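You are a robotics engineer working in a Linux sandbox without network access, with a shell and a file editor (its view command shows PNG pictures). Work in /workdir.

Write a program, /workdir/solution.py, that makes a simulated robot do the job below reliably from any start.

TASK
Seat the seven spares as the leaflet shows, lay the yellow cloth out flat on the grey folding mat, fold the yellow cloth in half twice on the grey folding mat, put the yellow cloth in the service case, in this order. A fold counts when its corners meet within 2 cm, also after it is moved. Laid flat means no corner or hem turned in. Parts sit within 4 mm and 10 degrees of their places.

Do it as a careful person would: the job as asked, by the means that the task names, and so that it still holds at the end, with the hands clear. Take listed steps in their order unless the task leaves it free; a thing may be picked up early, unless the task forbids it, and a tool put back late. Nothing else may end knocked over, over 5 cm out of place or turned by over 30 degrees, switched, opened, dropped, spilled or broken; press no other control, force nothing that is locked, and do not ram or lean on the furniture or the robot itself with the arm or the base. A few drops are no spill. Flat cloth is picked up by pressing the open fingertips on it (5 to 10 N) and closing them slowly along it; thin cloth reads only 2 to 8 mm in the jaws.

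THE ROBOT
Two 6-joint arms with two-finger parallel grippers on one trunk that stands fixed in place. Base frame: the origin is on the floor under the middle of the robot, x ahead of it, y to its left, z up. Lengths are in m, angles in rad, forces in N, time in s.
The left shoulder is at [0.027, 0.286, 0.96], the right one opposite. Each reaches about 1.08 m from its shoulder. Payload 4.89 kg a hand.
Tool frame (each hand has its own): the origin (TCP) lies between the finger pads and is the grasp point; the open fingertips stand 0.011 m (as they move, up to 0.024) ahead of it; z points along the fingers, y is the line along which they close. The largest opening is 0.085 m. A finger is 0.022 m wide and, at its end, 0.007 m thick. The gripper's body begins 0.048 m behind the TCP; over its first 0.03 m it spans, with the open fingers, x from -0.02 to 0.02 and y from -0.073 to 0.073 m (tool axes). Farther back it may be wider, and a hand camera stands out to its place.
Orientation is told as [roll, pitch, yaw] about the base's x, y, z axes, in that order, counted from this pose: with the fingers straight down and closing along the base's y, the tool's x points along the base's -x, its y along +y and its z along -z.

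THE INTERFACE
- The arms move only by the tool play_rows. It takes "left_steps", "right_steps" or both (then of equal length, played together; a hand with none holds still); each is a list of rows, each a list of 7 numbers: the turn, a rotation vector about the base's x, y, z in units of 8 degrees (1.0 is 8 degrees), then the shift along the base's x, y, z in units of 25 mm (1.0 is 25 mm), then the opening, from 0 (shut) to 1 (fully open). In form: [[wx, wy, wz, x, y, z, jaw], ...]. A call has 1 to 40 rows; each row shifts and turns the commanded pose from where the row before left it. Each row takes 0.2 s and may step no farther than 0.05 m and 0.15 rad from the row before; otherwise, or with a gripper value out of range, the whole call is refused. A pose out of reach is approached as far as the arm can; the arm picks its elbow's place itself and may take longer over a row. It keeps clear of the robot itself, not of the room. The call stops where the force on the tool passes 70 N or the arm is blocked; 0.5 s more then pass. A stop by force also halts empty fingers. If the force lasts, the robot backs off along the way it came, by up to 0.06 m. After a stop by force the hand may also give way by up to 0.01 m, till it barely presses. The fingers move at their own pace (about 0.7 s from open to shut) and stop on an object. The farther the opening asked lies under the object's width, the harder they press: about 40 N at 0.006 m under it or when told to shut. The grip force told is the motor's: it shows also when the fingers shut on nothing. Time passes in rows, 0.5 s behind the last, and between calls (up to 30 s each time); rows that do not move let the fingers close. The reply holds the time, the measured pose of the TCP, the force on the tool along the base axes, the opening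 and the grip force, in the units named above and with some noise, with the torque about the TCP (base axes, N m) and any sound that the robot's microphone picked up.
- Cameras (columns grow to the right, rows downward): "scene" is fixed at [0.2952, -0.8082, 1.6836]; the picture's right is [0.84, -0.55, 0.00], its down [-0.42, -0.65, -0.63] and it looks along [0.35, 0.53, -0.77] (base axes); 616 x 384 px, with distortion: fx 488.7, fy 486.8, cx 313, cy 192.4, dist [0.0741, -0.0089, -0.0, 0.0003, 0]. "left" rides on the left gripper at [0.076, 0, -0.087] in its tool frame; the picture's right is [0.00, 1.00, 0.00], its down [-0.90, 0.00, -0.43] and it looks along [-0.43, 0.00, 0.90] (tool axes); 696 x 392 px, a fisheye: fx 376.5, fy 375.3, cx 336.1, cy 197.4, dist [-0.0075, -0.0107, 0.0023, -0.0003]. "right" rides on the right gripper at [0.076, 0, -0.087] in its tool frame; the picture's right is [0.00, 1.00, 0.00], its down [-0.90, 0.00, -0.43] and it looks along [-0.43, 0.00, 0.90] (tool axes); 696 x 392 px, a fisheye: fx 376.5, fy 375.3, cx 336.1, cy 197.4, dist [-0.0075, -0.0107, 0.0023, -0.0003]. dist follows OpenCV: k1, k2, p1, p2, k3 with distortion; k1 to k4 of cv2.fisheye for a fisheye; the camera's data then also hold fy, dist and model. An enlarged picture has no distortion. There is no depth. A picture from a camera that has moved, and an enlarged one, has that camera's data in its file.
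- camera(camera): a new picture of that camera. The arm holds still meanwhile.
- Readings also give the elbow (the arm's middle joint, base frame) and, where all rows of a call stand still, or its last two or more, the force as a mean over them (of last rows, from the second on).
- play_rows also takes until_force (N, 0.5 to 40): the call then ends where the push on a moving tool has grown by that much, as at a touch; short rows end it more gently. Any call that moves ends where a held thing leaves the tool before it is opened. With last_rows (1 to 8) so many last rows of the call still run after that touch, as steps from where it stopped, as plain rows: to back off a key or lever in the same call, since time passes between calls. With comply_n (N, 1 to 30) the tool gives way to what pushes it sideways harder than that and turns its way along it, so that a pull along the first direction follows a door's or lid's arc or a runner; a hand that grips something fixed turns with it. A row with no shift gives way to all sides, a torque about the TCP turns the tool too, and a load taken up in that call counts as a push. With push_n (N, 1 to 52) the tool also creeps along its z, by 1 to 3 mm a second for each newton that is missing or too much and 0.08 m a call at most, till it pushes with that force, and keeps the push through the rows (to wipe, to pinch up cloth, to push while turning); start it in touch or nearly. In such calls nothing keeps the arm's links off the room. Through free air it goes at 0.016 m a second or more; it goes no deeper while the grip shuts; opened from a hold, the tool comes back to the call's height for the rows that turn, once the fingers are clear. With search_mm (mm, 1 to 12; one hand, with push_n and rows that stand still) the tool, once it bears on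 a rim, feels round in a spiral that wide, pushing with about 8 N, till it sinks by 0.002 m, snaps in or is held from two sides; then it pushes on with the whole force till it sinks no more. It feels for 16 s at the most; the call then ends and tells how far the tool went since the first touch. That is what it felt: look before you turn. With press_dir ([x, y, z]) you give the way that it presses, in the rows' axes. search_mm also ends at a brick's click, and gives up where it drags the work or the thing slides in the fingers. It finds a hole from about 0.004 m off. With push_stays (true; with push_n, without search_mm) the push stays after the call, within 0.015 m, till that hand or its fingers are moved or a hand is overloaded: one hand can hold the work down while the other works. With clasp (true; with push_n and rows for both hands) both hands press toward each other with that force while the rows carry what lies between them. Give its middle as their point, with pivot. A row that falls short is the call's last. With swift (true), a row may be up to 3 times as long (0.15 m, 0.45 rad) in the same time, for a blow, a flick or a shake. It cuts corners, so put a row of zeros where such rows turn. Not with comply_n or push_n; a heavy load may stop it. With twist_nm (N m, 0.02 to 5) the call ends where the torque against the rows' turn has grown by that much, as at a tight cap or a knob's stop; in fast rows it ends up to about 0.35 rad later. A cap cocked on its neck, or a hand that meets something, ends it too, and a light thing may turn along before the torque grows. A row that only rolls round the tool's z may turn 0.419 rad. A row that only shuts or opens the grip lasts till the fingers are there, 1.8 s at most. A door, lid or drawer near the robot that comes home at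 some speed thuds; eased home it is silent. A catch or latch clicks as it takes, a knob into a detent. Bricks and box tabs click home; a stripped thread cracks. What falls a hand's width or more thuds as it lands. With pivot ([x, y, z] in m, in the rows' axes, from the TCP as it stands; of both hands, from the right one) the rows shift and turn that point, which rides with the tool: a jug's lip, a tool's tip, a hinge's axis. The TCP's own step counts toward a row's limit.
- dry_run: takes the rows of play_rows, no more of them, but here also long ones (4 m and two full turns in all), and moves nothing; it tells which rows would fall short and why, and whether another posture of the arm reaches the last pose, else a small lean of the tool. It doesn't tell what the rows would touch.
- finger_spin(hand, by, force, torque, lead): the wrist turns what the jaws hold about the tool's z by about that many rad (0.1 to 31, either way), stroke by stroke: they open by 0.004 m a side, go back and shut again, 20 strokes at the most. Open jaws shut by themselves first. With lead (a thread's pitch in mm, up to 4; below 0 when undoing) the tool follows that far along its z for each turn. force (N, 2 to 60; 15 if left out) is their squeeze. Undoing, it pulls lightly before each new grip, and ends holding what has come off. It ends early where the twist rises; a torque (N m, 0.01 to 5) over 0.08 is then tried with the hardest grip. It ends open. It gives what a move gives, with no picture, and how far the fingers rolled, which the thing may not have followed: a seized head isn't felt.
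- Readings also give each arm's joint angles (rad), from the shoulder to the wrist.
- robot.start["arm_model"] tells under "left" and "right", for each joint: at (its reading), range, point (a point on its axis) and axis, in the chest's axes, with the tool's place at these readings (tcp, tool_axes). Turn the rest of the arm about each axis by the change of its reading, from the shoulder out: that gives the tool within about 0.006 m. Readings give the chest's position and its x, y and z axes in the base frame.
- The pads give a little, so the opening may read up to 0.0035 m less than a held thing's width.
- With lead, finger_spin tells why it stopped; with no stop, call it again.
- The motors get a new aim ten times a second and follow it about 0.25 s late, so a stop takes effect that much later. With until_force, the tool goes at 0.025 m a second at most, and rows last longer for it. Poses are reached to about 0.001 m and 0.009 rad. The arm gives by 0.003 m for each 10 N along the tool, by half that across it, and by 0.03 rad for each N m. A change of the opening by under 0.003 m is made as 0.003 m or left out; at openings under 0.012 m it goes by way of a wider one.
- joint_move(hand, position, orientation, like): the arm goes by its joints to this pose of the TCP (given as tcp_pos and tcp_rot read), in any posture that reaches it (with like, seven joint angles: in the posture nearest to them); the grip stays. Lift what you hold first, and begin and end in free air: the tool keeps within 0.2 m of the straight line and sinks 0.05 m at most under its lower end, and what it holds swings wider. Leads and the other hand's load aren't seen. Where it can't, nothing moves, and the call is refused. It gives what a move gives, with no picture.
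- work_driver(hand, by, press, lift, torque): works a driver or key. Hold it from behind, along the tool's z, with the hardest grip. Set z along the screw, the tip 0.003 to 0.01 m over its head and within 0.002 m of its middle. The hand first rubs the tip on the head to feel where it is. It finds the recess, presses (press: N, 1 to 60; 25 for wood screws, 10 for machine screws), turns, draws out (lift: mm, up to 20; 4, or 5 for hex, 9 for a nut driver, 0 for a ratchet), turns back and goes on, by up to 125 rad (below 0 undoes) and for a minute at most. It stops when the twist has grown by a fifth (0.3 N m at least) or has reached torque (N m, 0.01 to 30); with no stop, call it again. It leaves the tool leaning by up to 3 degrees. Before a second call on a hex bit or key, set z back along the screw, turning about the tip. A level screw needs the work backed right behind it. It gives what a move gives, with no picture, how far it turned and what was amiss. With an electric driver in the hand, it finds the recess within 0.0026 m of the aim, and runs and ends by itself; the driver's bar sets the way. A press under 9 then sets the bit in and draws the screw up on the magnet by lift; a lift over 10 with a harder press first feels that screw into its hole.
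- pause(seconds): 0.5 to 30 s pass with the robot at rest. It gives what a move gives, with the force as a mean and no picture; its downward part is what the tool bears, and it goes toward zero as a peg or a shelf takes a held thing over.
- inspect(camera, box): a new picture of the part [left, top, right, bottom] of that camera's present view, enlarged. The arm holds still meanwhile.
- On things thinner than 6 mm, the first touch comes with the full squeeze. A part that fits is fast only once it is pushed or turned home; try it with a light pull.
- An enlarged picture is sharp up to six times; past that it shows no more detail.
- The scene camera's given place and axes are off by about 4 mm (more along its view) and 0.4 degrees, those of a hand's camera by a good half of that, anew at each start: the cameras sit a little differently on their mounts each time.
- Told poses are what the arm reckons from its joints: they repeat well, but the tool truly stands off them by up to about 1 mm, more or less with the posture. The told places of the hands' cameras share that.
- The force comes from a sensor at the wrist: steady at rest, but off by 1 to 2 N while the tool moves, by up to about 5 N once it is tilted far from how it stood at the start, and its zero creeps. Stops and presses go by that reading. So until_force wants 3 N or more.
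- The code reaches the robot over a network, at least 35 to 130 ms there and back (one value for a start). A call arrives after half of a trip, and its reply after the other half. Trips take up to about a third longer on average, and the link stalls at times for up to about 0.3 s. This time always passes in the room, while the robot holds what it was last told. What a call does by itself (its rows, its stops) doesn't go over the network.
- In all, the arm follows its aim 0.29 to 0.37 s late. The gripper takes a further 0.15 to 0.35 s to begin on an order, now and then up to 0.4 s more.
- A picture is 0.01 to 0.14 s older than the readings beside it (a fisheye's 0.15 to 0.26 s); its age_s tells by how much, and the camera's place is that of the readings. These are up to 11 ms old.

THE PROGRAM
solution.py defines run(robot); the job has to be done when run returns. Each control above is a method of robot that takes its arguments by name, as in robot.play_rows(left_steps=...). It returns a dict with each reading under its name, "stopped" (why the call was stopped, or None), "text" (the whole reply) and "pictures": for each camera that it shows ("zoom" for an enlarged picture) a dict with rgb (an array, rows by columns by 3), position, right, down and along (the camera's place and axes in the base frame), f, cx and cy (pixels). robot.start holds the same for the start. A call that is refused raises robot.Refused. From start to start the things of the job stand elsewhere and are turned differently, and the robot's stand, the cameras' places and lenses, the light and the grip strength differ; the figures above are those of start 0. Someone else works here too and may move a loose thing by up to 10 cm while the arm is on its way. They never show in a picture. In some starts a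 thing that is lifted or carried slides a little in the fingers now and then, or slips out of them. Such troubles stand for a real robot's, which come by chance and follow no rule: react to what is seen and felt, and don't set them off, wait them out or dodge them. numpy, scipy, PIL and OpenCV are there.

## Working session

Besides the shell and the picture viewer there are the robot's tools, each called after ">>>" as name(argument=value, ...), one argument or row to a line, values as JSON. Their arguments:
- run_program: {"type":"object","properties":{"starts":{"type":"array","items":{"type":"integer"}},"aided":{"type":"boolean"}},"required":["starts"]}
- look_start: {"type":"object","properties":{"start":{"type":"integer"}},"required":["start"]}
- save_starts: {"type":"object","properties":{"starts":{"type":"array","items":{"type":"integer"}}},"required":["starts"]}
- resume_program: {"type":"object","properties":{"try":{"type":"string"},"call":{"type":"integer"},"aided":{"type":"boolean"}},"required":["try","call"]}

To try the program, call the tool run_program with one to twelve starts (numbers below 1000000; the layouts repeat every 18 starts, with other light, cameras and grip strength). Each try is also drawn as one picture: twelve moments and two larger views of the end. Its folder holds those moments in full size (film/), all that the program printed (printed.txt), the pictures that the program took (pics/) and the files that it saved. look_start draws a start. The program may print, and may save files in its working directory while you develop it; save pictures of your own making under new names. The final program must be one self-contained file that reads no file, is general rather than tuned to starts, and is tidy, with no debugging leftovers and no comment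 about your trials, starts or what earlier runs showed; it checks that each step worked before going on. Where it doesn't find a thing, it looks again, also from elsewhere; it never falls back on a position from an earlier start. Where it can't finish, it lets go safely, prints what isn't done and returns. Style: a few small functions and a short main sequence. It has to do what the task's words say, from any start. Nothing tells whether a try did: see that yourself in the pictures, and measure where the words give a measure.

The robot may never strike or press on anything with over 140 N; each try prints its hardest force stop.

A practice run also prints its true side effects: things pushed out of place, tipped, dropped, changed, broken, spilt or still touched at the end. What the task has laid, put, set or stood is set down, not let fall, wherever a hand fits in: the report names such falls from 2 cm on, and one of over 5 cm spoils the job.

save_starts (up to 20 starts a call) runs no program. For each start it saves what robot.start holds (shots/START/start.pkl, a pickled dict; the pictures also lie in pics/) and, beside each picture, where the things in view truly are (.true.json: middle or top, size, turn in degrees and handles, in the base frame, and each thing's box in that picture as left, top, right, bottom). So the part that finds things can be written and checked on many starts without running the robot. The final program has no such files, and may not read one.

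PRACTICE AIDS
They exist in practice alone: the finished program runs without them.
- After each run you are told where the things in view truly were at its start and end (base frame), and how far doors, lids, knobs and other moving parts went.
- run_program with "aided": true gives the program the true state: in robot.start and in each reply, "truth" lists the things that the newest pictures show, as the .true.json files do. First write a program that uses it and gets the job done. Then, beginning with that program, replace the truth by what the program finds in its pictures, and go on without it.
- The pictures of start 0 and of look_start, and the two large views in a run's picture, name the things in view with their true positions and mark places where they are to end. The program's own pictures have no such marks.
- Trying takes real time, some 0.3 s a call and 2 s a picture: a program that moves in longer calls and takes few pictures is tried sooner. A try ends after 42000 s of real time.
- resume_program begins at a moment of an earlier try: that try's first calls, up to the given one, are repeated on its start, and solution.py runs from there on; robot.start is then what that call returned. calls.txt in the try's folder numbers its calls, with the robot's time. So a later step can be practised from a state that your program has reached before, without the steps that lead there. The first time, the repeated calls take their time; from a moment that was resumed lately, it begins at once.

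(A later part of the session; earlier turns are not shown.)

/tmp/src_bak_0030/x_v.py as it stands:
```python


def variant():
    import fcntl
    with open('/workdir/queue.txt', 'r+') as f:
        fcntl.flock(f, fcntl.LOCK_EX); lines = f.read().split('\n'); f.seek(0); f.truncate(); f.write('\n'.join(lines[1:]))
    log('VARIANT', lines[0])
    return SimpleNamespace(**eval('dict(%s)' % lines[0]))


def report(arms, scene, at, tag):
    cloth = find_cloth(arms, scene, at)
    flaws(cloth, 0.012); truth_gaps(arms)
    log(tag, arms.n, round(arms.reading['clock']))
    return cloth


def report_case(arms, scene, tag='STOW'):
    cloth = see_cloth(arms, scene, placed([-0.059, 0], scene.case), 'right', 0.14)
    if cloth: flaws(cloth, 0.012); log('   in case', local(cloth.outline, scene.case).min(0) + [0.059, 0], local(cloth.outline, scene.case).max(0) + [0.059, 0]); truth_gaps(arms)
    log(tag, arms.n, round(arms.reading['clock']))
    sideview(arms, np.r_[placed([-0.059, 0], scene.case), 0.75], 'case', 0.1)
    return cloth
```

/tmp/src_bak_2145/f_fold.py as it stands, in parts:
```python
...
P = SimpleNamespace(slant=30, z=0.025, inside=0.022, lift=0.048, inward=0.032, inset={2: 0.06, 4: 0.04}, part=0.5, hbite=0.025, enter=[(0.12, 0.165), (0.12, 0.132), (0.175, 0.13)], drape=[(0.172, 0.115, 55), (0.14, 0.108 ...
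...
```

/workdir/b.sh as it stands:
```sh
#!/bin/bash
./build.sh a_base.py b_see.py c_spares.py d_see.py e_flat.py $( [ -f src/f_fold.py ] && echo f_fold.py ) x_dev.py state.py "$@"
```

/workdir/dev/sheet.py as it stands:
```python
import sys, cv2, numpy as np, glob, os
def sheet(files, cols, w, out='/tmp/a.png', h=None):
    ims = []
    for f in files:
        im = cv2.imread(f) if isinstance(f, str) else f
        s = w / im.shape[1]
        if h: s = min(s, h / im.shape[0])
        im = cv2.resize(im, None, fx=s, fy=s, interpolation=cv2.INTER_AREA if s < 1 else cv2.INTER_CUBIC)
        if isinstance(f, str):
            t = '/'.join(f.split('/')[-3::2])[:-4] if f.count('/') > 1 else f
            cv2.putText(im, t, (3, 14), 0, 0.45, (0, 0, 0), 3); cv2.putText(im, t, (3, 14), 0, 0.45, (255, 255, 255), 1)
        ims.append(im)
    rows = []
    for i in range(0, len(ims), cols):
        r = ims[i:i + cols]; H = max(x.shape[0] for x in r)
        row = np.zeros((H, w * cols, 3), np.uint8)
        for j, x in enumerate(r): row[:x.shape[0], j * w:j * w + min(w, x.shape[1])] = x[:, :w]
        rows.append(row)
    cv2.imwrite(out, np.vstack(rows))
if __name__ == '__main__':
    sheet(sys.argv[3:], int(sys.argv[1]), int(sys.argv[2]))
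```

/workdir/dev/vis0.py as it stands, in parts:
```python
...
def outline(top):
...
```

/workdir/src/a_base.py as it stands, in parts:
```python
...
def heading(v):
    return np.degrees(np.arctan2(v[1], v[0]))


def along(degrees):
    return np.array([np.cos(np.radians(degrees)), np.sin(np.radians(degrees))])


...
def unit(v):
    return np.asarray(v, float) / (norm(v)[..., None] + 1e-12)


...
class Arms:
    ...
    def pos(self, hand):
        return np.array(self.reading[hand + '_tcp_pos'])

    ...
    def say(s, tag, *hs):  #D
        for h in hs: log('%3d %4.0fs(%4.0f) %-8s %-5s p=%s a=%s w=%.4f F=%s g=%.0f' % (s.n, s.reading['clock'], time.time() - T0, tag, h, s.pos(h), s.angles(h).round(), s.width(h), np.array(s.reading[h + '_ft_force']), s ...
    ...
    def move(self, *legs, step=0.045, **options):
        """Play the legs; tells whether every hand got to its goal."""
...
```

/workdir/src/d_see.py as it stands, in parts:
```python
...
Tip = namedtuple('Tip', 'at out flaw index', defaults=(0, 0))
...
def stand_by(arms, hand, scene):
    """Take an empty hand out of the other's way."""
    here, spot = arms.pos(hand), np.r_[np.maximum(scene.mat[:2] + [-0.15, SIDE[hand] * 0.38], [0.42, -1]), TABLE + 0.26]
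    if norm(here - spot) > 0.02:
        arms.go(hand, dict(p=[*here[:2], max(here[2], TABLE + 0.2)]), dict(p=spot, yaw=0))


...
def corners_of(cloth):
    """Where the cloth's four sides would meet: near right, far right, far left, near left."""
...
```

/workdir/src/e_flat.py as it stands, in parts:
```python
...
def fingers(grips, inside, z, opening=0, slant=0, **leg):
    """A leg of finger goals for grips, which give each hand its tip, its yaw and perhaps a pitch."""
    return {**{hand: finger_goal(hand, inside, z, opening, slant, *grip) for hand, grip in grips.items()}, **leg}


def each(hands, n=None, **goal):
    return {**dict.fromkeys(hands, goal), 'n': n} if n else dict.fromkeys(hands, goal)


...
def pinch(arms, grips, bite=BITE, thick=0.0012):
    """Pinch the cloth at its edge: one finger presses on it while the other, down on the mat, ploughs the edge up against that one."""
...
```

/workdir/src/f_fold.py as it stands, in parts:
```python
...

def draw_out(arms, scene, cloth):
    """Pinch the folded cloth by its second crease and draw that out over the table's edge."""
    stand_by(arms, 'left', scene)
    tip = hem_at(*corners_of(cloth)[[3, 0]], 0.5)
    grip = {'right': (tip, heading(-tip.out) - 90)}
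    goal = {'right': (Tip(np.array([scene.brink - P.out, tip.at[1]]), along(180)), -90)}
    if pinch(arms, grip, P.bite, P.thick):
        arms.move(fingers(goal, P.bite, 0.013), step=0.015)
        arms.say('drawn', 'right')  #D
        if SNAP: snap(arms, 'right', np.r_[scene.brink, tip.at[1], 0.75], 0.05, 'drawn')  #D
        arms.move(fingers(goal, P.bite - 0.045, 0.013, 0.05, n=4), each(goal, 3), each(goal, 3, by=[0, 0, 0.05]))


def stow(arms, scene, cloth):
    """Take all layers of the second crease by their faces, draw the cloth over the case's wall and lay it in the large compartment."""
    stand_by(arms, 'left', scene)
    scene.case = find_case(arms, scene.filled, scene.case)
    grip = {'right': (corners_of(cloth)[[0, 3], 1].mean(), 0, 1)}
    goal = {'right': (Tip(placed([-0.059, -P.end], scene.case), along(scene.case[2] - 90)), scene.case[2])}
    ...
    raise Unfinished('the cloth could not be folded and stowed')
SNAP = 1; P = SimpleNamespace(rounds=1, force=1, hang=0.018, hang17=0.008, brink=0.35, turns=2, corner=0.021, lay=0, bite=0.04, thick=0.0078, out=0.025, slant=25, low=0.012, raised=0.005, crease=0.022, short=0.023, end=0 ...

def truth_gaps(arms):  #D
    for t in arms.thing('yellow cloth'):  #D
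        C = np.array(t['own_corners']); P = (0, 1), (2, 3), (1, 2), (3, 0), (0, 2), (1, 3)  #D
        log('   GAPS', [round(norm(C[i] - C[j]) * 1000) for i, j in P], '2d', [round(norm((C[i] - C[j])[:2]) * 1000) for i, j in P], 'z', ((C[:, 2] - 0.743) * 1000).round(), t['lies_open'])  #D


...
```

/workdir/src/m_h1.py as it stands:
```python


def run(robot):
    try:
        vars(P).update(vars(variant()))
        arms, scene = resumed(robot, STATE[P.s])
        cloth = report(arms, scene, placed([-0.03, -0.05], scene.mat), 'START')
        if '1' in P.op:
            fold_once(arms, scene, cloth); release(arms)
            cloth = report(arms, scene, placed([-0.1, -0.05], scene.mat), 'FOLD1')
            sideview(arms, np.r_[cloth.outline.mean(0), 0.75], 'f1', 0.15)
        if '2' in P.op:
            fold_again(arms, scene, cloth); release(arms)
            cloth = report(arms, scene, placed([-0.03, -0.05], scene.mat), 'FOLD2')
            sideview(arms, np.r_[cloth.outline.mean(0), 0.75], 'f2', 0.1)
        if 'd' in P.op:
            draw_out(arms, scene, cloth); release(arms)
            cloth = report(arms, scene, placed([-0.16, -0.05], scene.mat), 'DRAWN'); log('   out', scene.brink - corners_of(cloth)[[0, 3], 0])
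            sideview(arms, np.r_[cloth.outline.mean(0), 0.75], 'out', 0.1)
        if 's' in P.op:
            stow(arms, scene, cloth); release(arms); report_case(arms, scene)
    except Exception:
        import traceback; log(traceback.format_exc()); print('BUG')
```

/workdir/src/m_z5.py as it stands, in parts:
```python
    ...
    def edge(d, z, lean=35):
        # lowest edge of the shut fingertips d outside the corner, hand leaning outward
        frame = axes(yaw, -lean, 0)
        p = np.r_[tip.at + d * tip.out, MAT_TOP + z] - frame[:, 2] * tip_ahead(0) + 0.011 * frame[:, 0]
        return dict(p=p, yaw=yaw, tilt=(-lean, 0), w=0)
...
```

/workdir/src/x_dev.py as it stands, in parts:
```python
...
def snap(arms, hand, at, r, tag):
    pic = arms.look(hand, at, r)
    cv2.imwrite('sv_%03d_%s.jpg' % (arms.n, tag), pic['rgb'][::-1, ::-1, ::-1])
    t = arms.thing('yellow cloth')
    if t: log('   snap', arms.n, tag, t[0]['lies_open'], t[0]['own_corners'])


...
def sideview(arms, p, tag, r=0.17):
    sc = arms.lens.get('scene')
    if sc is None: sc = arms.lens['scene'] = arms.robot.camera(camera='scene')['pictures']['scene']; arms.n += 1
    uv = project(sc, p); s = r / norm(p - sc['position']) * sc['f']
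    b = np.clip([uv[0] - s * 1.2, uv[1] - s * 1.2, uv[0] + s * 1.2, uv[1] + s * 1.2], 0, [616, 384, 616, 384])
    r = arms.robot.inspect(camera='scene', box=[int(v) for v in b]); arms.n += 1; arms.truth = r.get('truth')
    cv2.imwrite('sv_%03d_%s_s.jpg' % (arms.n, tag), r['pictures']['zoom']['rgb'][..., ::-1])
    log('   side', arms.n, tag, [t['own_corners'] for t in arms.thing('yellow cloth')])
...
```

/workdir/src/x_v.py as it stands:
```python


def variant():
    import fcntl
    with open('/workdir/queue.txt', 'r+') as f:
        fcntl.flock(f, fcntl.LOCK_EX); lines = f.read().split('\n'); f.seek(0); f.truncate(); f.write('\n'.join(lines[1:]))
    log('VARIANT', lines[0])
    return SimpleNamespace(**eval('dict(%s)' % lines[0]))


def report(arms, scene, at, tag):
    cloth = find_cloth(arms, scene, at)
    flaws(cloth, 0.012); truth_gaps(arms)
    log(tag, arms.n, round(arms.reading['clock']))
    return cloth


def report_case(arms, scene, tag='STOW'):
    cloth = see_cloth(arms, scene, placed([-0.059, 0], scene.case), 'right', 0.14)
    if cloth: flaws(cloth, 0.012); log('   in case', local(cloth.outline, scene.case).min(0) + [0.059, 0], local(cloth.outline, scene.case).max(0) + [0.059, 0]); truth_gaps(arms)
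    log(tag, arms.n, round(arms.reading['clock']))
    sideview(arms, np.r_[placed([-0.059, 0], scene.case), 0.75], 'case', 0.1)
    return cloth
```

>>> resume_program(
  try="107_start103",
  call=216,
  aided=true,
)

```text
start 103: the program ran to its end; ended at 470 s after 35 calls; force stops 0; side effects: sk cloth is still touched; picture: runs/110_start103/film.png
truly, at the start (base frame, m): oil bottle middle [0.629, -0.302, 0.782], turned 110.0 degrees; grease pot middle [0.757, -0.445, 0.762], turned -88.0 degrees; filter cartridge middle [0.938, -0.156, 0.764], turned -130.0 degrees; spare relay middle [0.847, -0.306, 0.762], turned -53.0 degrees; shock absorber middle [0.693, -0.402, 0.77], turned -120.0 degrees; suction cup middle [0.921, -0.241, 0.761], turned -131.0 degrees; suction cup middle [0.77, -0.298, 0.761], turned 11.0 degrees; yellow cloth middle [0.667, 0.476, 0.757], its own corners [[0.698, 0.539, 0.741], [0.663, 0.471, 0.741], [0.618, 0.352, 0.748], [0.591, 0.523, 0.741]], 27% lying open; grey folding mat top [0.738, 0.193, 0.742], turned -90.0 degrees; case top [0.661, -0.1, 0.744], turned -90.0 degrees; service case middle [0.72, -0.1, 0.752], turned -90.0 degrees
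truly, at the end (base frame, m): oil bottle middle [0.629, -0.302, 0.782], turned 110.0 degrees; grease pot middle [0.757, -0.445, 0.762], turned -88.0 degrees; spare relay middle [0.847, -0.306, 0.762], turned -53.0 degrees; shock absorber middle [0.693, -0.402, 0.77], turned -120.0 degrees; suction cup middle [0.921, -0.241, 0.761], turned -131.0 degrees; suction cup middle [0.77, -0.298, 0.761], turned 11.0 degrees; yellow cloth middle [0.669, 0.11, 0.748], its own corners [[0.737, 0.046, 0.747], [0.73, 0.052, 0.757], [0.723, 0.045, 0.752], [0.737, 0.046, 0.743]], 24% lying open; grey folding mat top [0.738, 0.193, 0.742], turned -90.0 degrees; case top [0.661, -0.1, 0.744], turned -90.0 degrees; service case middle [0.72, -0.1, 0.752], turned -90.0 degrees; leaflet middle [1.079, -0.041, 0.873], turned -88.0 degrees
```

```bash
cd /workdir && for r in runs/109_* runs/110_*; do grep -v "snap\|side \|cloth \|flaws" $r/log.txt | cut -c1-170; done; python3 dev/sheet.py 5 390 $(ls runs/109_*/sv_*.jpg runs/110_*/sv_*.jpg | grep -v left)
```

```text
VARIANT s=103, bite=0.04, thick=0.0045, path=[(0.032,0),(0.022,0),(0.014,0)]
   GAPS [9, 13, 4, 3, 10, 12] 2d [1, 4, 4, 1, 4, 0] z [ 3. 12. 12.  0.] 0.26
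START 5 432
  7  439s(   8) before   left  p=[0.6564 0.1113 0.8195] a=[-91.  -0.   5.] w=0.0428 F=[0.4 0.3 0.1] g=0
   GAPS [9, 13, 4, 3, 10, 12] 2d [1, 4, 4, 1, 4, 0] z [ 3. 12. 12.  0.] 0.26
 12  445s(  17) down     left  p=[0.6565 0.1117 0.7656] a=[-91.   0.   5.] w=0.0436 F=[-0.5  0.6  8.8] g=1
   GAPS [9, 13, 4, 3, 10, 12] 2d [1, 4, 4, 1, 4, 0] z [ 3. 12. 12.  0.] 0.26
 15  448s(  29) w32      left  p=[0.6586 0.111  0.7669] a=[-91.   0.   6.] w=0.0317 F=[-5.   1.2  5.9] g=3
   GAPS [10, 14, 6, 4, 11, 13] 2d [4, 7, 6, 1, 7, 2] z [ 4. 13. 12.  0.] 0.25
 18  452s(  40) w22      left  p=[0.6658 0.1112 0.7676] a=[-91.  -0.   9.] w=0.0220 F=[-2.5  0.5  7. ] g=1
   GAPS [9, 13, 6, 4, 10, 13] 2d [3, 4, 6, 2, 6, 2] z [ 4. 13. 12.  0.] 0.25
 21  456s(  55) w14      left  p=[0.6677 0.1112 0.7674] a=[-91.   0.  13.] w=0.0140 F=[-0.9 -0.5  5.9] g=0
   GAPS [12, 16, 13, 5, 15, 16] 2d [5, 12, 12, 2, 14, 4] z [ 5. 16. 10.  0.] 0.24
 24  459s(  66) shut     left  p=[0.6673 0.1111 0.7671] a=[-91.   0.  13.] w=0.0101 F=[-2.  -0.2  6. ] g=21
   GAPS [12, 17, 15, 5, 17, 17] 2d [6, 14, 14, 2, 16, 4] z [ 5. 16. 10.  0.] 0.25
 27  462s(  77) lift     left  p=[0.6677 0.1115 0.7801] a=[-91.   0.  13.] w=0.0097 F=[ 0.3 -0.4 -0.6] g=20
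   GAPS [12, 17, 16, 7, 18, 17] 2d [6, 14, 15, 3, 17, 4] z [ 6. 16. 10.  0.] 0.25
 30  464s(  85) drawn    left  p=[0.6185 0.111  0.7797] a=[-90.  -0.   0.] w=0.0097 F=[0.9 0.1 0.1] g=20
   GAPS [22, 31, 15, 6, 30, 24] 2d [20, 29, 14, 1, 30, 19] z [ 6. 15.  9.  0.] 0.26
VARIANT s=103, bite=0.045, thick=0.0045, path=[(0.041,0),(0.036,0.014),(0.028,0.018),(0.014,0.003)]
   GAPS [9, 13, 4, 3, 10, 12] 2d [1, 4, 4, 1, 4, 0] z [ 3. 12. 12.  0.] 0.26
START 5 432
  7  439s(   9) before   left  p=[0.6589 0.1115 0.818 ] a=[-91.   0.   5.] w=0.0479 F=[0.3 0.1 0.2] g=0
   GAPS [9, 13, 4, 3, 10, 12] 2d [1, 4, 4, 1, 4, 0] z [ 3. 12. 12.  0.] 0.26
 12  445s(  16) down     left  p=[0.6589 0.1114 0.7648] a=[-90.  -0.   4.] w=0.0490 F=[-1.2  0.7  6.6] g=1
   GAPS [9, 13, 4, 3, 10, 12] 2d [1, 4, 4, 1, 4, 0] z [ 3. 12. 12.  0.] 0.26
 15  448s(  28) w41      left  p=[0.6606 0.1113 0.7659] a=[-91.  -0.   5.] w=0.0407 F=[-4.7  1.3  7.6] g=3
   GAPS [9, 14, 4, 3, 11, 12] 2d [1, 4, 4, 1, 4, 1] z [ 3. 12. 13.  0.] 0.26
  STOPPED 18 stopped in row 1 (left hand): the held thing left the tool; the commanded pose is now the measured one
 18  450s(  37) w36      left  p=[0.6608 0.1112 0.7661] a=[-91.  -0.   5.] w=0.0396 F=[0.4 0.1 0.5] g=0
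   GAPS [9, 14, 4, 3, 11, 12] 2d [1, 4, 4, 1, 4, 1] z [ 3. 12. 13.  0.] 0.26
 21  454s(  51) w28      left  p=[0.6811 0.1115 0.77  ] a=[-91.   0. -22.] w=0.0281 F=[1.2 0.6 6.4] g=0
   GAPS [11, 15, 6, 3, 12, 13] 2d [4, 9, 6, 1, 8, 3] z [ 3. 13. 12.  0.] 0.23
 24  457s(  64) w14      left  p=[0.6724 0.1109 0.7709] a=[-90.  -0.   3.] w=0.0137 F=[-2.5  0.   7.4] g=1
   GAPS [10, 15, 10, 4, 12, 14] 2d [3, 10, 9, 1, 10, 2] z [ 4. 14. 11.  0.] 0.23
 27  464s(  89) shut     left  p=[0.6722 0.1108 0.771 ] a=[-90.   0.   3.] w=0.0047 F=[-2.2  0.   6.6] g=6
   GAPS [11, 15, 10, 4, 13, 14] 2d [4, 11, 10, 1, 11, 2] z [ 4. 14. 11.  0.] 0.23
 30  466s( 100) lift     left  p=[0.6733 0.1112 0.7826] a=[-90.   0.   4.] w=0.0036 F=[ 0.3  0.4 -0.3] g=3
   GAPS [11, 15, 10, 4, 13, 14] 2d [4, 11, 10, 1, 11, 2] z [ 4. 14. 11.  0.] 0.22
 33  469s( 112) drawn    left  p=[0.624  0.1112 0.7794] a=[-90.   0.   0.] w=0.0036 F=[ 0.5  0.4 -0.2] g=4
   GAPS [14, 17, 11, 4, 15, 17] 2d [9, 14, 10, 0, 14, 9] z [ 4. 14.  9.  0.] 0.24
```

View /tmp/a.png

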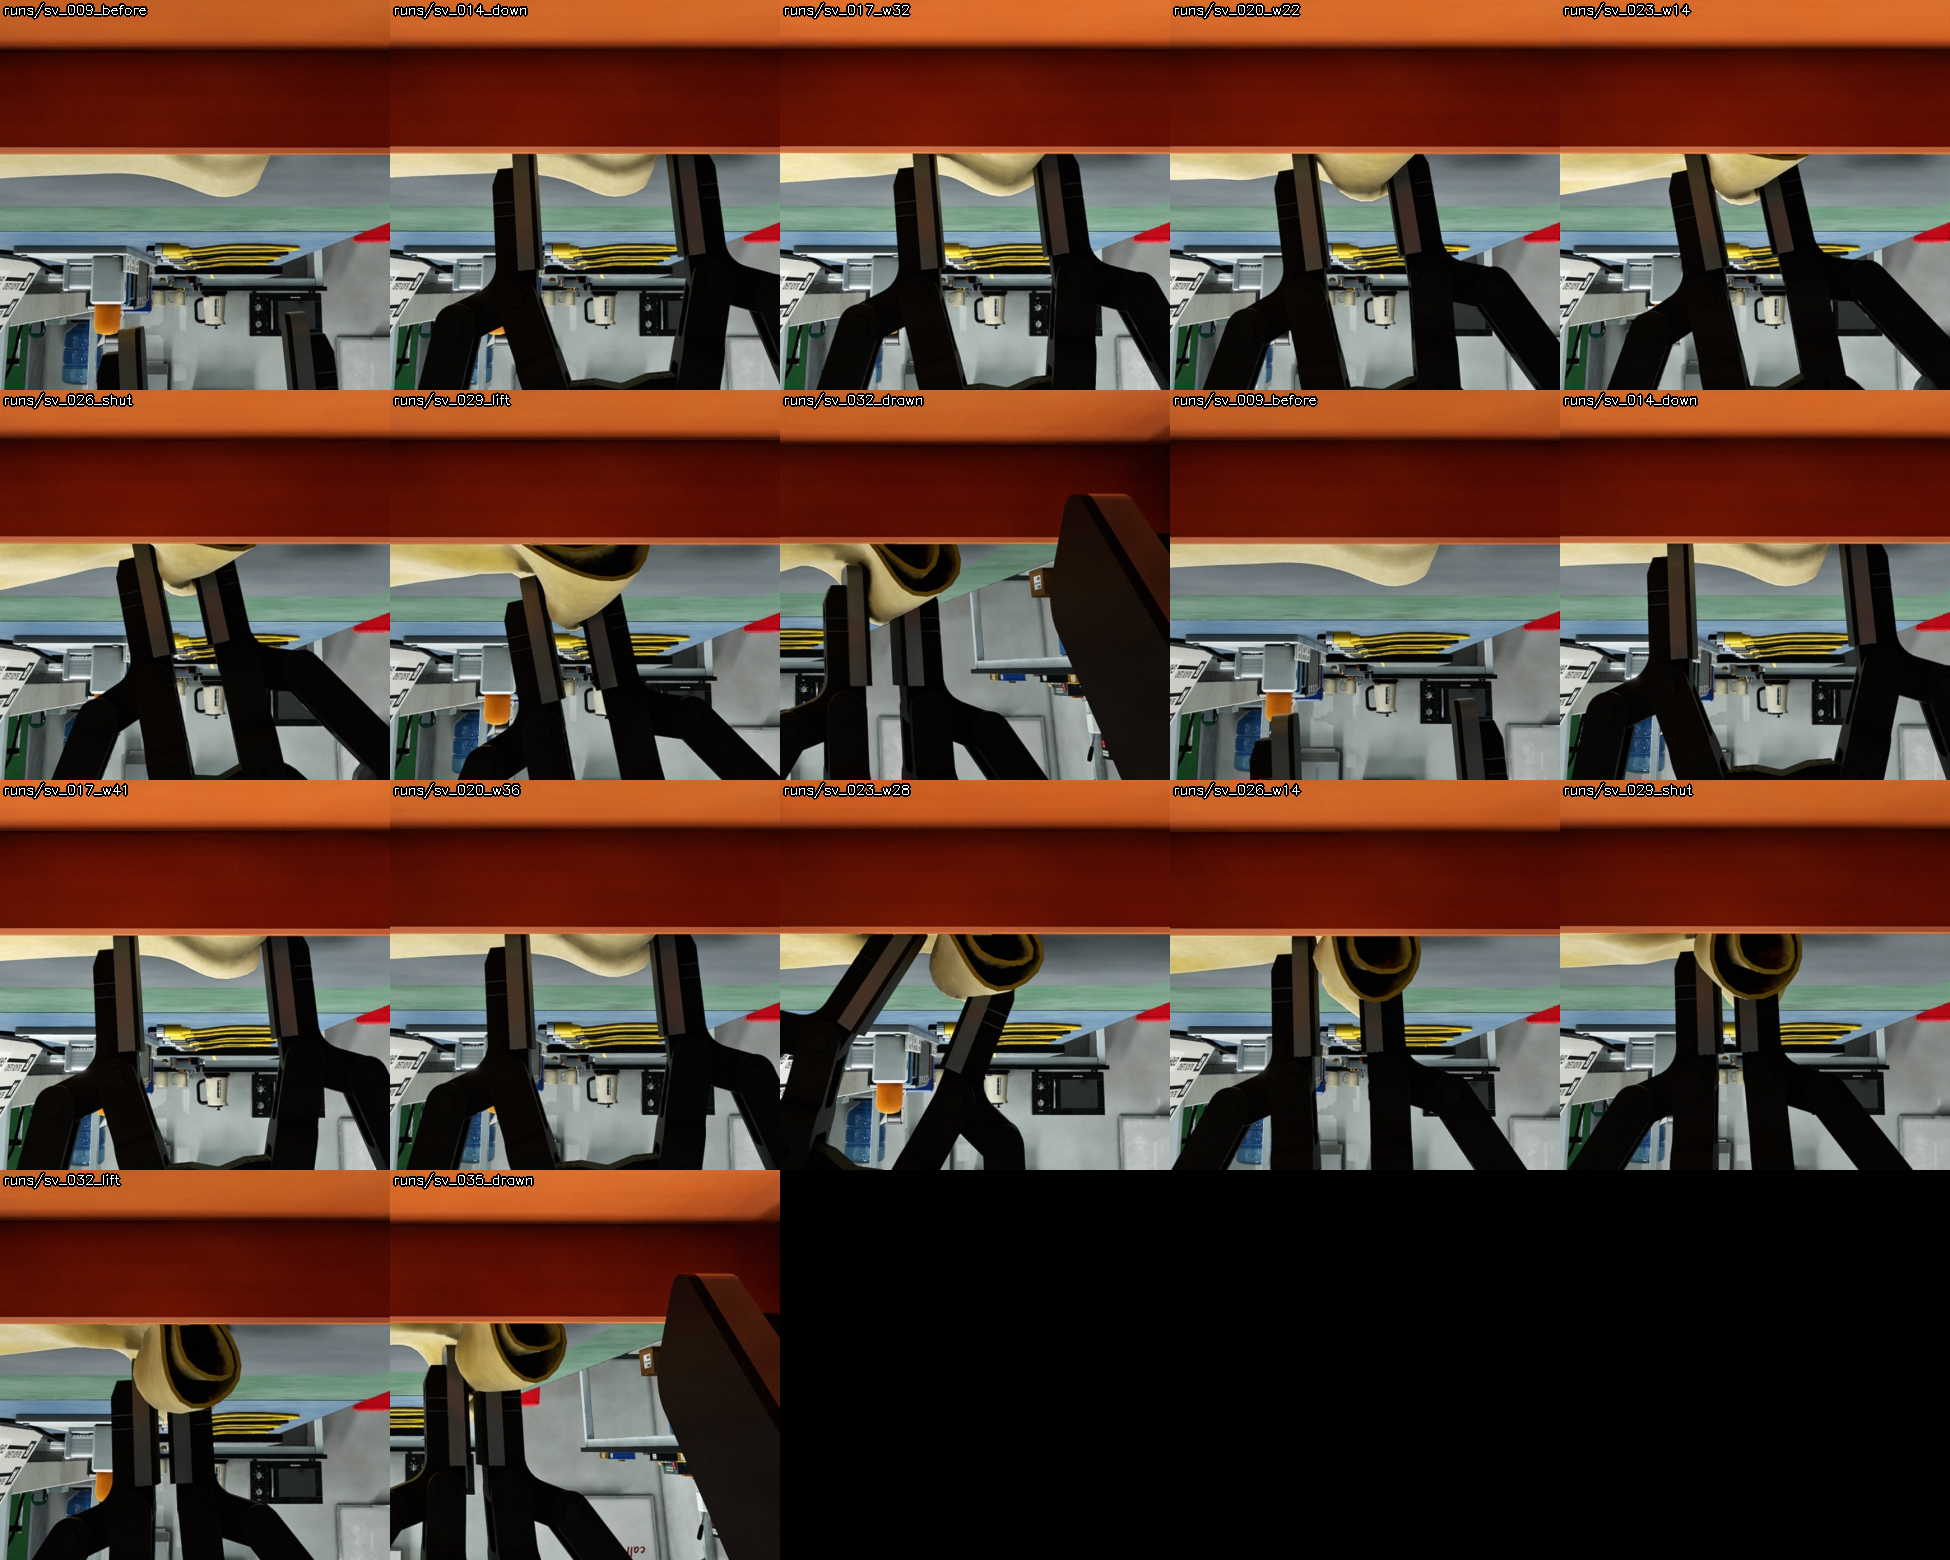

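```bash
cd /workdir && sed -n '/def stow2/,$p' src/x_g.py; for r in runs/10[2-6]_*; do echo $r; grep "VARIANT\|GAPS\|shut\|pinch\|scoop\|spade\|hung\|stowed" $r/log.txt | cut -c1-150; done; ls runs/10[2-6]_*/sv_*.jpg
```

```text
def stow2(arms, scene, cloth):
    corners = corners_of(cloth)
    tip = hem_at(corners[3], corners[0], 0.5)
    held = {'right': (tip, heading(tip.out) % 360 - 270)}
    goal = {'right': (Tip(placed([-0.059, -P.end], scene.case), along(scene.case[2] - 90)), scene.case[2])}
    stand_by(arms, 'left', scene)
    if P.grip == 'plough' and not pinch(arms, held, P.bite, P.thick, P.narrow):
        return
    if P.grip == 'spade':
        sl = P.face
        hover(arms, fingers(held, -0.015, 0.003, 0.04, sl))
        arms.move(fingers(held, -0.015, 0.012, 0.04, sl, step=0.02))
        arms.move(fingers(held, -0.015, -0.006, 0.04, sl, step=0.002), until_force=3)
        z0 = arms.pos('right')[2] - fingers(held, -0.015, 0, 0.04, sl)['right']['p'][2]; log('   z0', z0); arms.say('down', 'right')
        for k, (i, z) in enumerate(P.path):
            arms.move(fingers(held, i, z0 + z, 0.04, sl, step=0.005))
            snap(arms, 'right', np.r_[tip.at, 0.755], 0.05, 'sp%d' % k)
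        arms.move(fingers(held, i + 0.01, z0 + z + 0.007, 0.012, sl, n=6), each(held, w=0), each(held, 2))
        arms.say('spade', 'right')
    snap(arms, 'right', np.r_[tip.at, 0.76], 0.07, 'held'); sideview(arms, np.r_[tip.at + [0.06, 0], 0.76], 'held', 0.12)
    arms.move(fingers(held, 0.05, 0.06, 0, 25 * (P.grip == 'spade')), fingers(held, 0.08, 0.11), fingers(held, 0.1, 0.15), step=0.012)
    arms.move(fingers(goal, 0.3, 0.15), step=0.02)
    arms.say('hung', 'right'); sideview(arms, np.r_[arms.pos('right')[:2], 0.82], 'hung', 0.12)
    arms.move(fingers(goal, 0.28, 0.13), fingers(goal, 0.2, 0.08), fingers(goal, 0.06, 0.06), step=0.015)
    sideview(arms, np.r_[arms.pos('right')[:2], 0.78], 'drag', 0.14)
    arms.move(fingers(goal, 0.008, 0.035), step=0.01)
    arms.move(fingers(goal, 0, 0.011), step=0.005, until_force=5)
    arms.say('stowed', 'right'); sideview(arms, np.r_[arms.pos('right')[:2] + [0, 0.05], 0.76], 'in', 0.12)
    arms.move(fingers(goal, -0.022, 0.013, 0.026, n=4), each(goal, 4), each(goal, 4, by=[0, 0, 0.07]))
runs/102_start61
VARIANT s=61, op='3', bite=0.045, thick=0.0078
   GAPS [7, 2, 6, 10, 9, 7] 2d [6, 2, 4, 10, 8, 6] z [3. 5. 0. 1.] 0.27
 12  380s( 225) shut     right p=[ 0.6708 -0.0062  0.768 ] a=[-91.   0.  17.] w=0.0104 F=[-4.9 -1.5  5.4] g=27
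 13  381s( 230) pinch    right p=[ 0.6717 -0.0057  0.7761] a=[-91.   0.  17.] w=0.0104 F=[ 0.6  0.  -1.4] g=27
 19  389s( 261) hung     right p=[0.6608 0.0089 0.9167] a=[ 0. -0. -0.] w=0.0037 F=[ 0.   0.5 -0.6] g=7
   side 20 hung [[[0.709, 0.004, 0.774], [0.716, 0.022, 0.792], [0.711, -0.02, 0.768], [0.713, -0.011, 0.769]]]
 24  398s( 301) stowed   right p=[ 0.6616 -0.2919  0.7798] a=[ 0. -0.  0.] w=0.0037 F=[-0.9  0.3  1.8] g=8
   GAPS [13, 2, 16, 11, 11, 17] 2d [13, 2, 15, 10, 10, 17] z [6. 8. 2. 3.] 0.27
runs/103_start61
VARIANT s=61, op='3', bite=0.06, thick=0.0078, end=0.03
   GAPS [7, 2, 6, 10, 9, 7] 2d [6, 2, 4, 10, 8, 6] z [3. 5. 0. 1.] 0.27
 12  380s(  29) shut     right p=[ 0.6862 -0.0045  0.7697] a=[-91.  -0.  17.] w=0.0092 F=[-1.1  1.5  5.7] g=30
 13  381s(  38) pinch    right p=[ 0.686  -0.0055  0.7761] a=[-91.  -0.  17.] w=0.0085 F=[ 0.4  0.4 -1.1] g=28
 19  389s( 102) hung     right p=[0.66   0.0179 0.9171] a=[0. 0. 0.] w=0.0056 F=[ 0.5 -0.3 -0.6] g=19
   side 20 hung [[[0.717, 0.029, 0.797], [0.718, 0.03, 0.809], [0.717, 0.008, 0.796], [0.72, 0.015, 0.802]]]
 24  398s( 172) stowed   right p=[ 0.6598 -0.282   0.7782] a=[-0. -1. -0.] w=0.0056 F=[ 0.  -0.1  1.7] g=19
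   GAPS [7, 3, 6, 9, 8, 5] 2d [6, 2, 2, 9, 7, 4] z [5. 8. 2. 4.] 0.24
runs/104_start61
VARIANT s=61, op='3', grip='spade', path=[(0.004,0.001),(0.012,0.014),(0.022,0.003)], end=0.042
   GAPS [7, 2, 6, 10, 9, 7] 2d [6, 2, 4, 10, 8, 6] z [3. 5. 0. 1.] 0.27
 19  405s( 140) spade    right p=[ 0.6592 -0.0072  0.778 ] a=[-90.   0.  45.] w=0.0041 F=[ 1.9  0.6 -0.8] g=6
 25  414s( 183) hung     right p=[0.6602 0.0072 0.9167] a=[ 0. -0. -0.] w=0.0037 F=[ 0.   0.4 -0.5] g=5
   side 26 hung [[[0.725, 0.007, 0.777], [0.723, 0.012, 0.787], [0.725, -0.02, 0.767], [0.725, -0.005, 0.759]]]
 30  422s( 217) stowed   right p=[ 0.6607 -0.2935  0.7793] a=[ 0.  0. -0.] w=0.0044 F=[ 0.1 -1.2  2.9] g=8
   GAPS [6, 15, 16, 19, 10, 24] 2d [6, 15, 15, 18, 9, 23] z [7. 8. 2. 2.] 0.27
runs/105_start61
runs/106_start61
runs/102_start61/sv_005_left.jpg
runs/102_start61/sv_015_held.jpg
runs/102_start61/sv_017_held_s.jpg
runs/102_start61/sv_020_hung_s.jpg
runs/102_start61/sv_022_drag_s.jpg
runs/102_start61/sv_025_in_s.jpg
runs/102_start61/sv_029_right.jpg
runs/102_start61/sv_030_case_s.jpg
runs/103_start61/sv_005_left.jpg
runs/103_start61/sv_015_held.jpg
runs/103_start61/sv_017_held_s.jpg
runs/103_start61/sv_020_hung_s.jpg
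runs/103_start61/sv_022_drag_s.jpg
runs/103_start61/sv_025_in_s.jpg
runs/103_start61/sv_029_right.jpg
runs/103_start61/sv_030_case_s.jpg
runs/104_start61/sv_005_left.jpg
runs/104_start61/sv_012_sp0.jpg
runs/104_start61/sv_015_sp1.jpg
runs/104_start61/sv_018_sp2.jpg
runs/104_start61/sv_021_held.jpg
runs/104_start61/sv_023_held_s.jpg
runs/104_start61/sv_026_hung_s.jpg
runs/104_start61/sv_028_drag_s.jpg
runs/104_start61/sv_031_in_s.jpg
runs/104_start61/sv_035_right.jpg
runs/104_start61/sv_036_case_s.jpg
```

```bash
cd /workdir && python3 dev/sheet.py 4 450 runs/104_start61/sv_01[258]_*.jpg runs/104_start61/sv_02[136]_*.jpg runs/107_start103/sv_217_f1_s.jpg runs/107_start92/sv_2[67]*_f1_s.jpg
```

```text
(no output)
```

View /tmp/a.png

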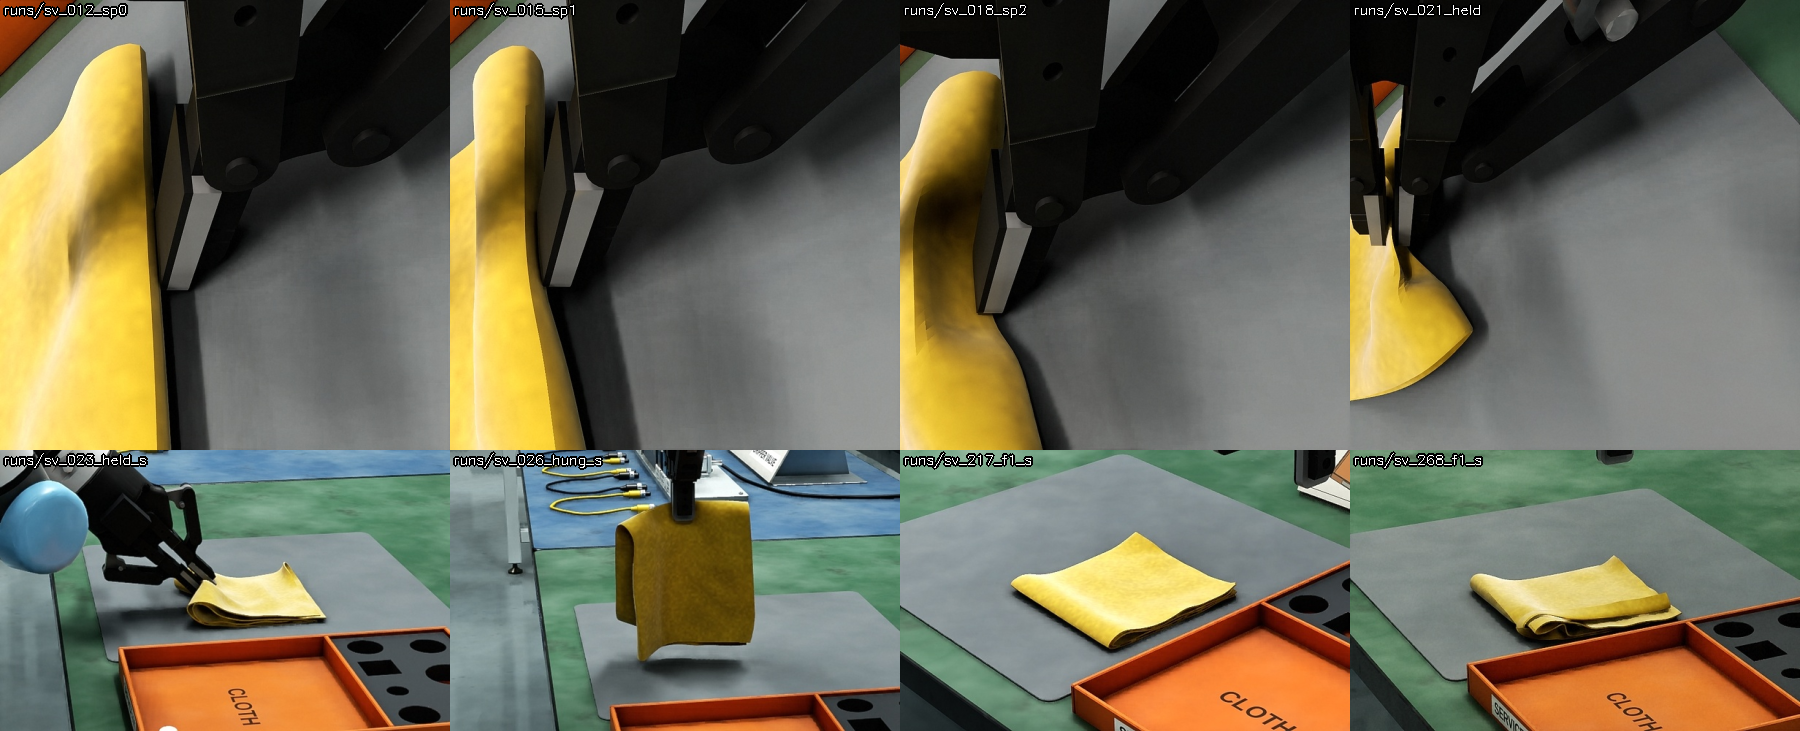

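```bash
cd /workdir && python3 - <<'E'
p='src/f_fold.py'; s=open(p).read()
a=s.index('def draw_out'); b=s.index('def stow')
s=s[:a]+'''def draw_out(arms, scene, cloth):
    """Pinch the folded cloth at its closed corner, where no layer can slip, and draw its second crease out over the table's edge."""
    stand_by(arms, 'right', scene)
    corners = corners_of(cloth)
    out = unit(corners[3] - corners[1])
    tip = Tip(cloth.outline[(cloth.outline @ out).argmax()], out)
    way = corners[3, 0] - scene.brink + P.out
    grip = {'left': (tip, heading(out) - 90)}
    goal = {'left': (Tip(tip.at + [-way, P.side * way], along(135)), 45)}
    if pinch(arms, grip, P.bite, P.thick):
        if SNAP: snap(arms, 'left', np.r_[tip.at, 0.755], 0.06, 'held'); truth_gaps(arms); sideview(arms, np.r_[cloth.outline.mean(0), 0.75], 'held', 0.1)  #D
        arms.move(fingers(goal, P.bite - P.back, 0.013), step=0.015)
        arms.say('drawn', 'left')  #D
        if SNAP: snap(arms, 'left', arms.pos('left') - [0, 0, 0.02], 0.06, 'drawn'); truth_gaps(arms)  #D
        arms.move(fingers(goal, P.bite - P.back - 0.04, 0.013, 0.045, n=4), each(goal, 3), each(goal, 3, by=[0, 0, 0.05]))


'''+s[b:]
s=s.replace("out=0.025,","out=0.025, side=1, back=0.01,")
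open(p,'w').write(s)
E
./b.sh x_v.py m_h1.py && cat > queue.txt <<'E'
s=103, op='d', bite=0.032, thick=0.005
s=103, op='d', bite=0.045, thick=0.005
E
```

```text
1702 solution.py
```

>>> resume_program(
  try="107_start103",
  call=216,
  aided=true,
)

```text
start 103: the program ran to its end; ended at 459 s after 27 calls; force stops 0; side effects: none; picture: runs/111_start103/film.png
truly, at the start (base frame, m): oil bottle middle [0.629, -0.302, 0.782], turned 110.0 degrees; grease pot middle [0.757, -0.445, 0.762], turned -88.0 degrees; filter cartridge middle [0.938, -0.156, 0.764], turned -130.0 degrees; spare relay middle [0.847, -0.306, 0.762], turned -53.0 degrees; shock absorber middle [0.693, -0.402, 0.77], turned -120.0 degrees; suction cup middle [0.921, -0.241, 0.761], turned -131.0 degrees; suction cup middle [0.77, -0.298, 0.761], turned 11.0 degrees; yellow cloth middle [0.667, 0.476, 0.757], its own corners [[0.698, 0.539, 0.741], [0.663, 0.471, 0.741], [0.618, 0.352, 0.748], [0.591, 0.523, 0.741]], 27% lying open; grey folding mat top [0.738, 0.193, 0.742], turned -90.0 degrees; case top [0.661, -0.1, 0.744], turned -90.0 degrees; service case middle [0.72, -0.1, 0.752], turned -90.0 degrees
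truly, at the end (base frame, m): oil bottle middle [0.629, -0.302, 0.782], turned 110.0 degrees; grease pot middle [0.757, -0.445, 0.762], turned -88.0 degrees; filter cartridge middle [0.938, -0.156, 0.764], turned -130.0 degrees; spare relay middle [0.847, -0.306, 0.762], turned -53.0 degrees; shock absorber middle [0.693, -0.402, 0.77], turned -120.0 degrees; suction cup middle [0.921, -0.241, 0.761], turned -131.0 degrees; suction cup middle [0.77, -0.298, 0.761], turned 11.0 degrees; yellow cloth middle [0.556, 0.255, 0.742], its own corners [[0.618, 0.186, 0.747], [0.615, 0.19, 0.757], [0.609, 0.188, 0.754], [0.618, 0.184, 0.743]], 25% lying open; grey folding mat top [0.738, 0.193, 0.742], turned -90.0 degrees; case top [0.661, -0.1, 0.744], turned -90.0 degrees; service case middle [0.72, -0.1, 0.752], turned -90.0 degrees
```

>>> resume_program(
  try="107_start103",
  call=216,
  aided=true,
)

```text
start 103: the program ran to its end; ended at 459 s after 27 calls; force stops 0; side effects: none; picture: runs/112_start103/film.png
truly, at the start (base frame, m): oil bottle middle [0.629, -0.302, 0.782], turned 110.0 degrees; grease pot middle [0.757, -0.445, 0.762], turned -88.0 degrees; filter cartridge middle [0.938, -0.156, 0.764], turned -130.0 degrees; spare relay middle [0.847, -0.306, 0.762], turned -53.0 degrees; shock absorber middle [0.693, -0.402, 0.77], turned -120.0 degrees; suction cup middle [0.921, -0.241, 0.761], turned -131.0 degrees; suction cup middle [0.77, -0.298, 0.761], turned 11.0 degrees; yellow cloth middle [0.667, 0.476, 0.757], its own corners [[0.698, 0.539, 0.741], [0.663, 0.471, 0.741], [0.618, 0.352, 0.748], [0.591, 0.523, 0.741]], 27% lying open; grey folding mat top [0.738, 0.193, 0.742], turned -90.0 degrees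; case top [0.661, -0.1, 0.744], turned -90.0 degrees; service case middle [0.72, -0.1, 0.752], turned -90.0 degrees
truly, at the end (base frame, m): oil bottle middle [0.629, -0.302, 0.782], turned 110.0 degrees; grease pot middle [0.757, -0.445, 0.762], turned -88.0 degrees; filter cartridge middle [0.938, -0.156, 0.764], turned -130.0 degrees; spare relay middle [0.847, -0.306, 0.762], turned -53.0 degrees; shock absorber middle [0.693, -0.402, 0.77], turned -120.0 degrees; suction cup middle [0.921, -0.241, 0.761], turned -131.0 degrees; suction cup middle [0.77, -0.298, 0.761], turned 11.0 degrees; yellow cloth middle [0.556, 0.245, 0.742], its own corners [[0.611, 0.17, 0.747], [0.608, 0.175, 0.757], [0.601, 0.173, 0.754], [0.611, 0.17, 0.743]], 25% lying open; grey folding mat top [0.738, 0.193, 0.742], turned -90.0 degrees; case top [0.661, -0.1, 0.744], turned -90.0 degrees; service case middle [0.72, -0.1, 0.752], turned -90.0 degrees
```

```bash
cd /workdir && for r in runs/111_* runs/112_*; do grep -v "snap\|side \|cloth \|flaws" $r/log.txt | cut -c1-170; done; python3 dev/sheet.py 5 390 $(ls runs/111_*/sv_*.jpg runs/112_*/sv_*.jpg | grep -v 005_left)
```

```text
VARIANT s=103, op='d', bite=0.032, thick=0.005
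   GAPS [9, 13, 4, 3, 10, 12] 2d [1, 4, 4, 1, 4, 0] z [ 3. 12. 12.  0.] 0.26
START 5 432
   edge left [0.8]
 11  442s(  20) shut     left  p=[0.6577 0.1682 0.767 ] a=[ 44.   0. -13.] w=0.0029 F=[-0.4  0.4  7.6] g=24
 12  444s(  23) pinch    left  p=[0.6577 0.1689 0.7742] a=[ 44.   0. -13.] w=0.0029 F=[ 0.7 -0.5 -0.4] g=24
   GAPS [11, 14, 6, 4, 11, 15] 2d [5, 9, 5, 0, 9, 5] z [ 4. 14. 11.  0.] 0.25
 17  448s(  42) drawn    left  p=[0.5114 0.3105 0.7801] a=[45. -0.  0.] w=0.0029 F=[ 0.3  0.1 -0.3] g=24
   GAPS [11, 15, 5, 4, 12, 15] 2d [6, 10, 5, 1, 9, 7] z [ 4. 13. 11.  0.] 0.25
   GAPS [11, 15, 7, 4, 12, 16] 2d [5, 10, 6, 2, 9, 7] z [ 4. 14. 11.  0.] 0.25
DRAWN 26 458
   out [0.0289 0.0247]
VARIANT s=103, op='d', bite=0.045, thick=0.005
   GAPS [9, 13, 4, 3, 10, 12] 2d [1, 4, 4, 1, 4, 0] z [ 3. 12. 12.  0.] 0.26
START 5 432
   edge left [1.2]
 11  442s(  27) shut     left  p=[0.6671 0.1612 0.7671] a=[ 44.  -0. -13.] w=0.0036 F=[ 0.4 -0.9  5.4] g=24
 12  444s(  32) pinch    left  p=[0.6669 0.1612 0.7748] a=[ 44.  -0. -13.] w=0.0032 F=[ 0.6 -0.3 -0.4] g=24
   GAPS [10, 13, 7, 4, 10, 14] 2d [3, 7, 6, 1, 8, 2] z [ 4. 14. 11.  0.] 0.23
 17  448s(  61) drawn    left  p=[0.5206 0.3024 0.7795] a=[45.  0.  0.] w=0.0032 F=[ 0.3  0.1 -0.3] g=24
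   GAPS [12, 14, 9, 4, 12, 15] 2d [6, 11, 7, 0, 11, 6] z [ 4. 14.  9.  0.] 0.25
   GAPS [12, 15, 8, 4, 13, 15] 2d [6, 10, 7, 0, 10, 6] z [ 4. 14. 11.  0.] 0.25
DRAWN 26 458
   out [0.0338 0.0228]
```

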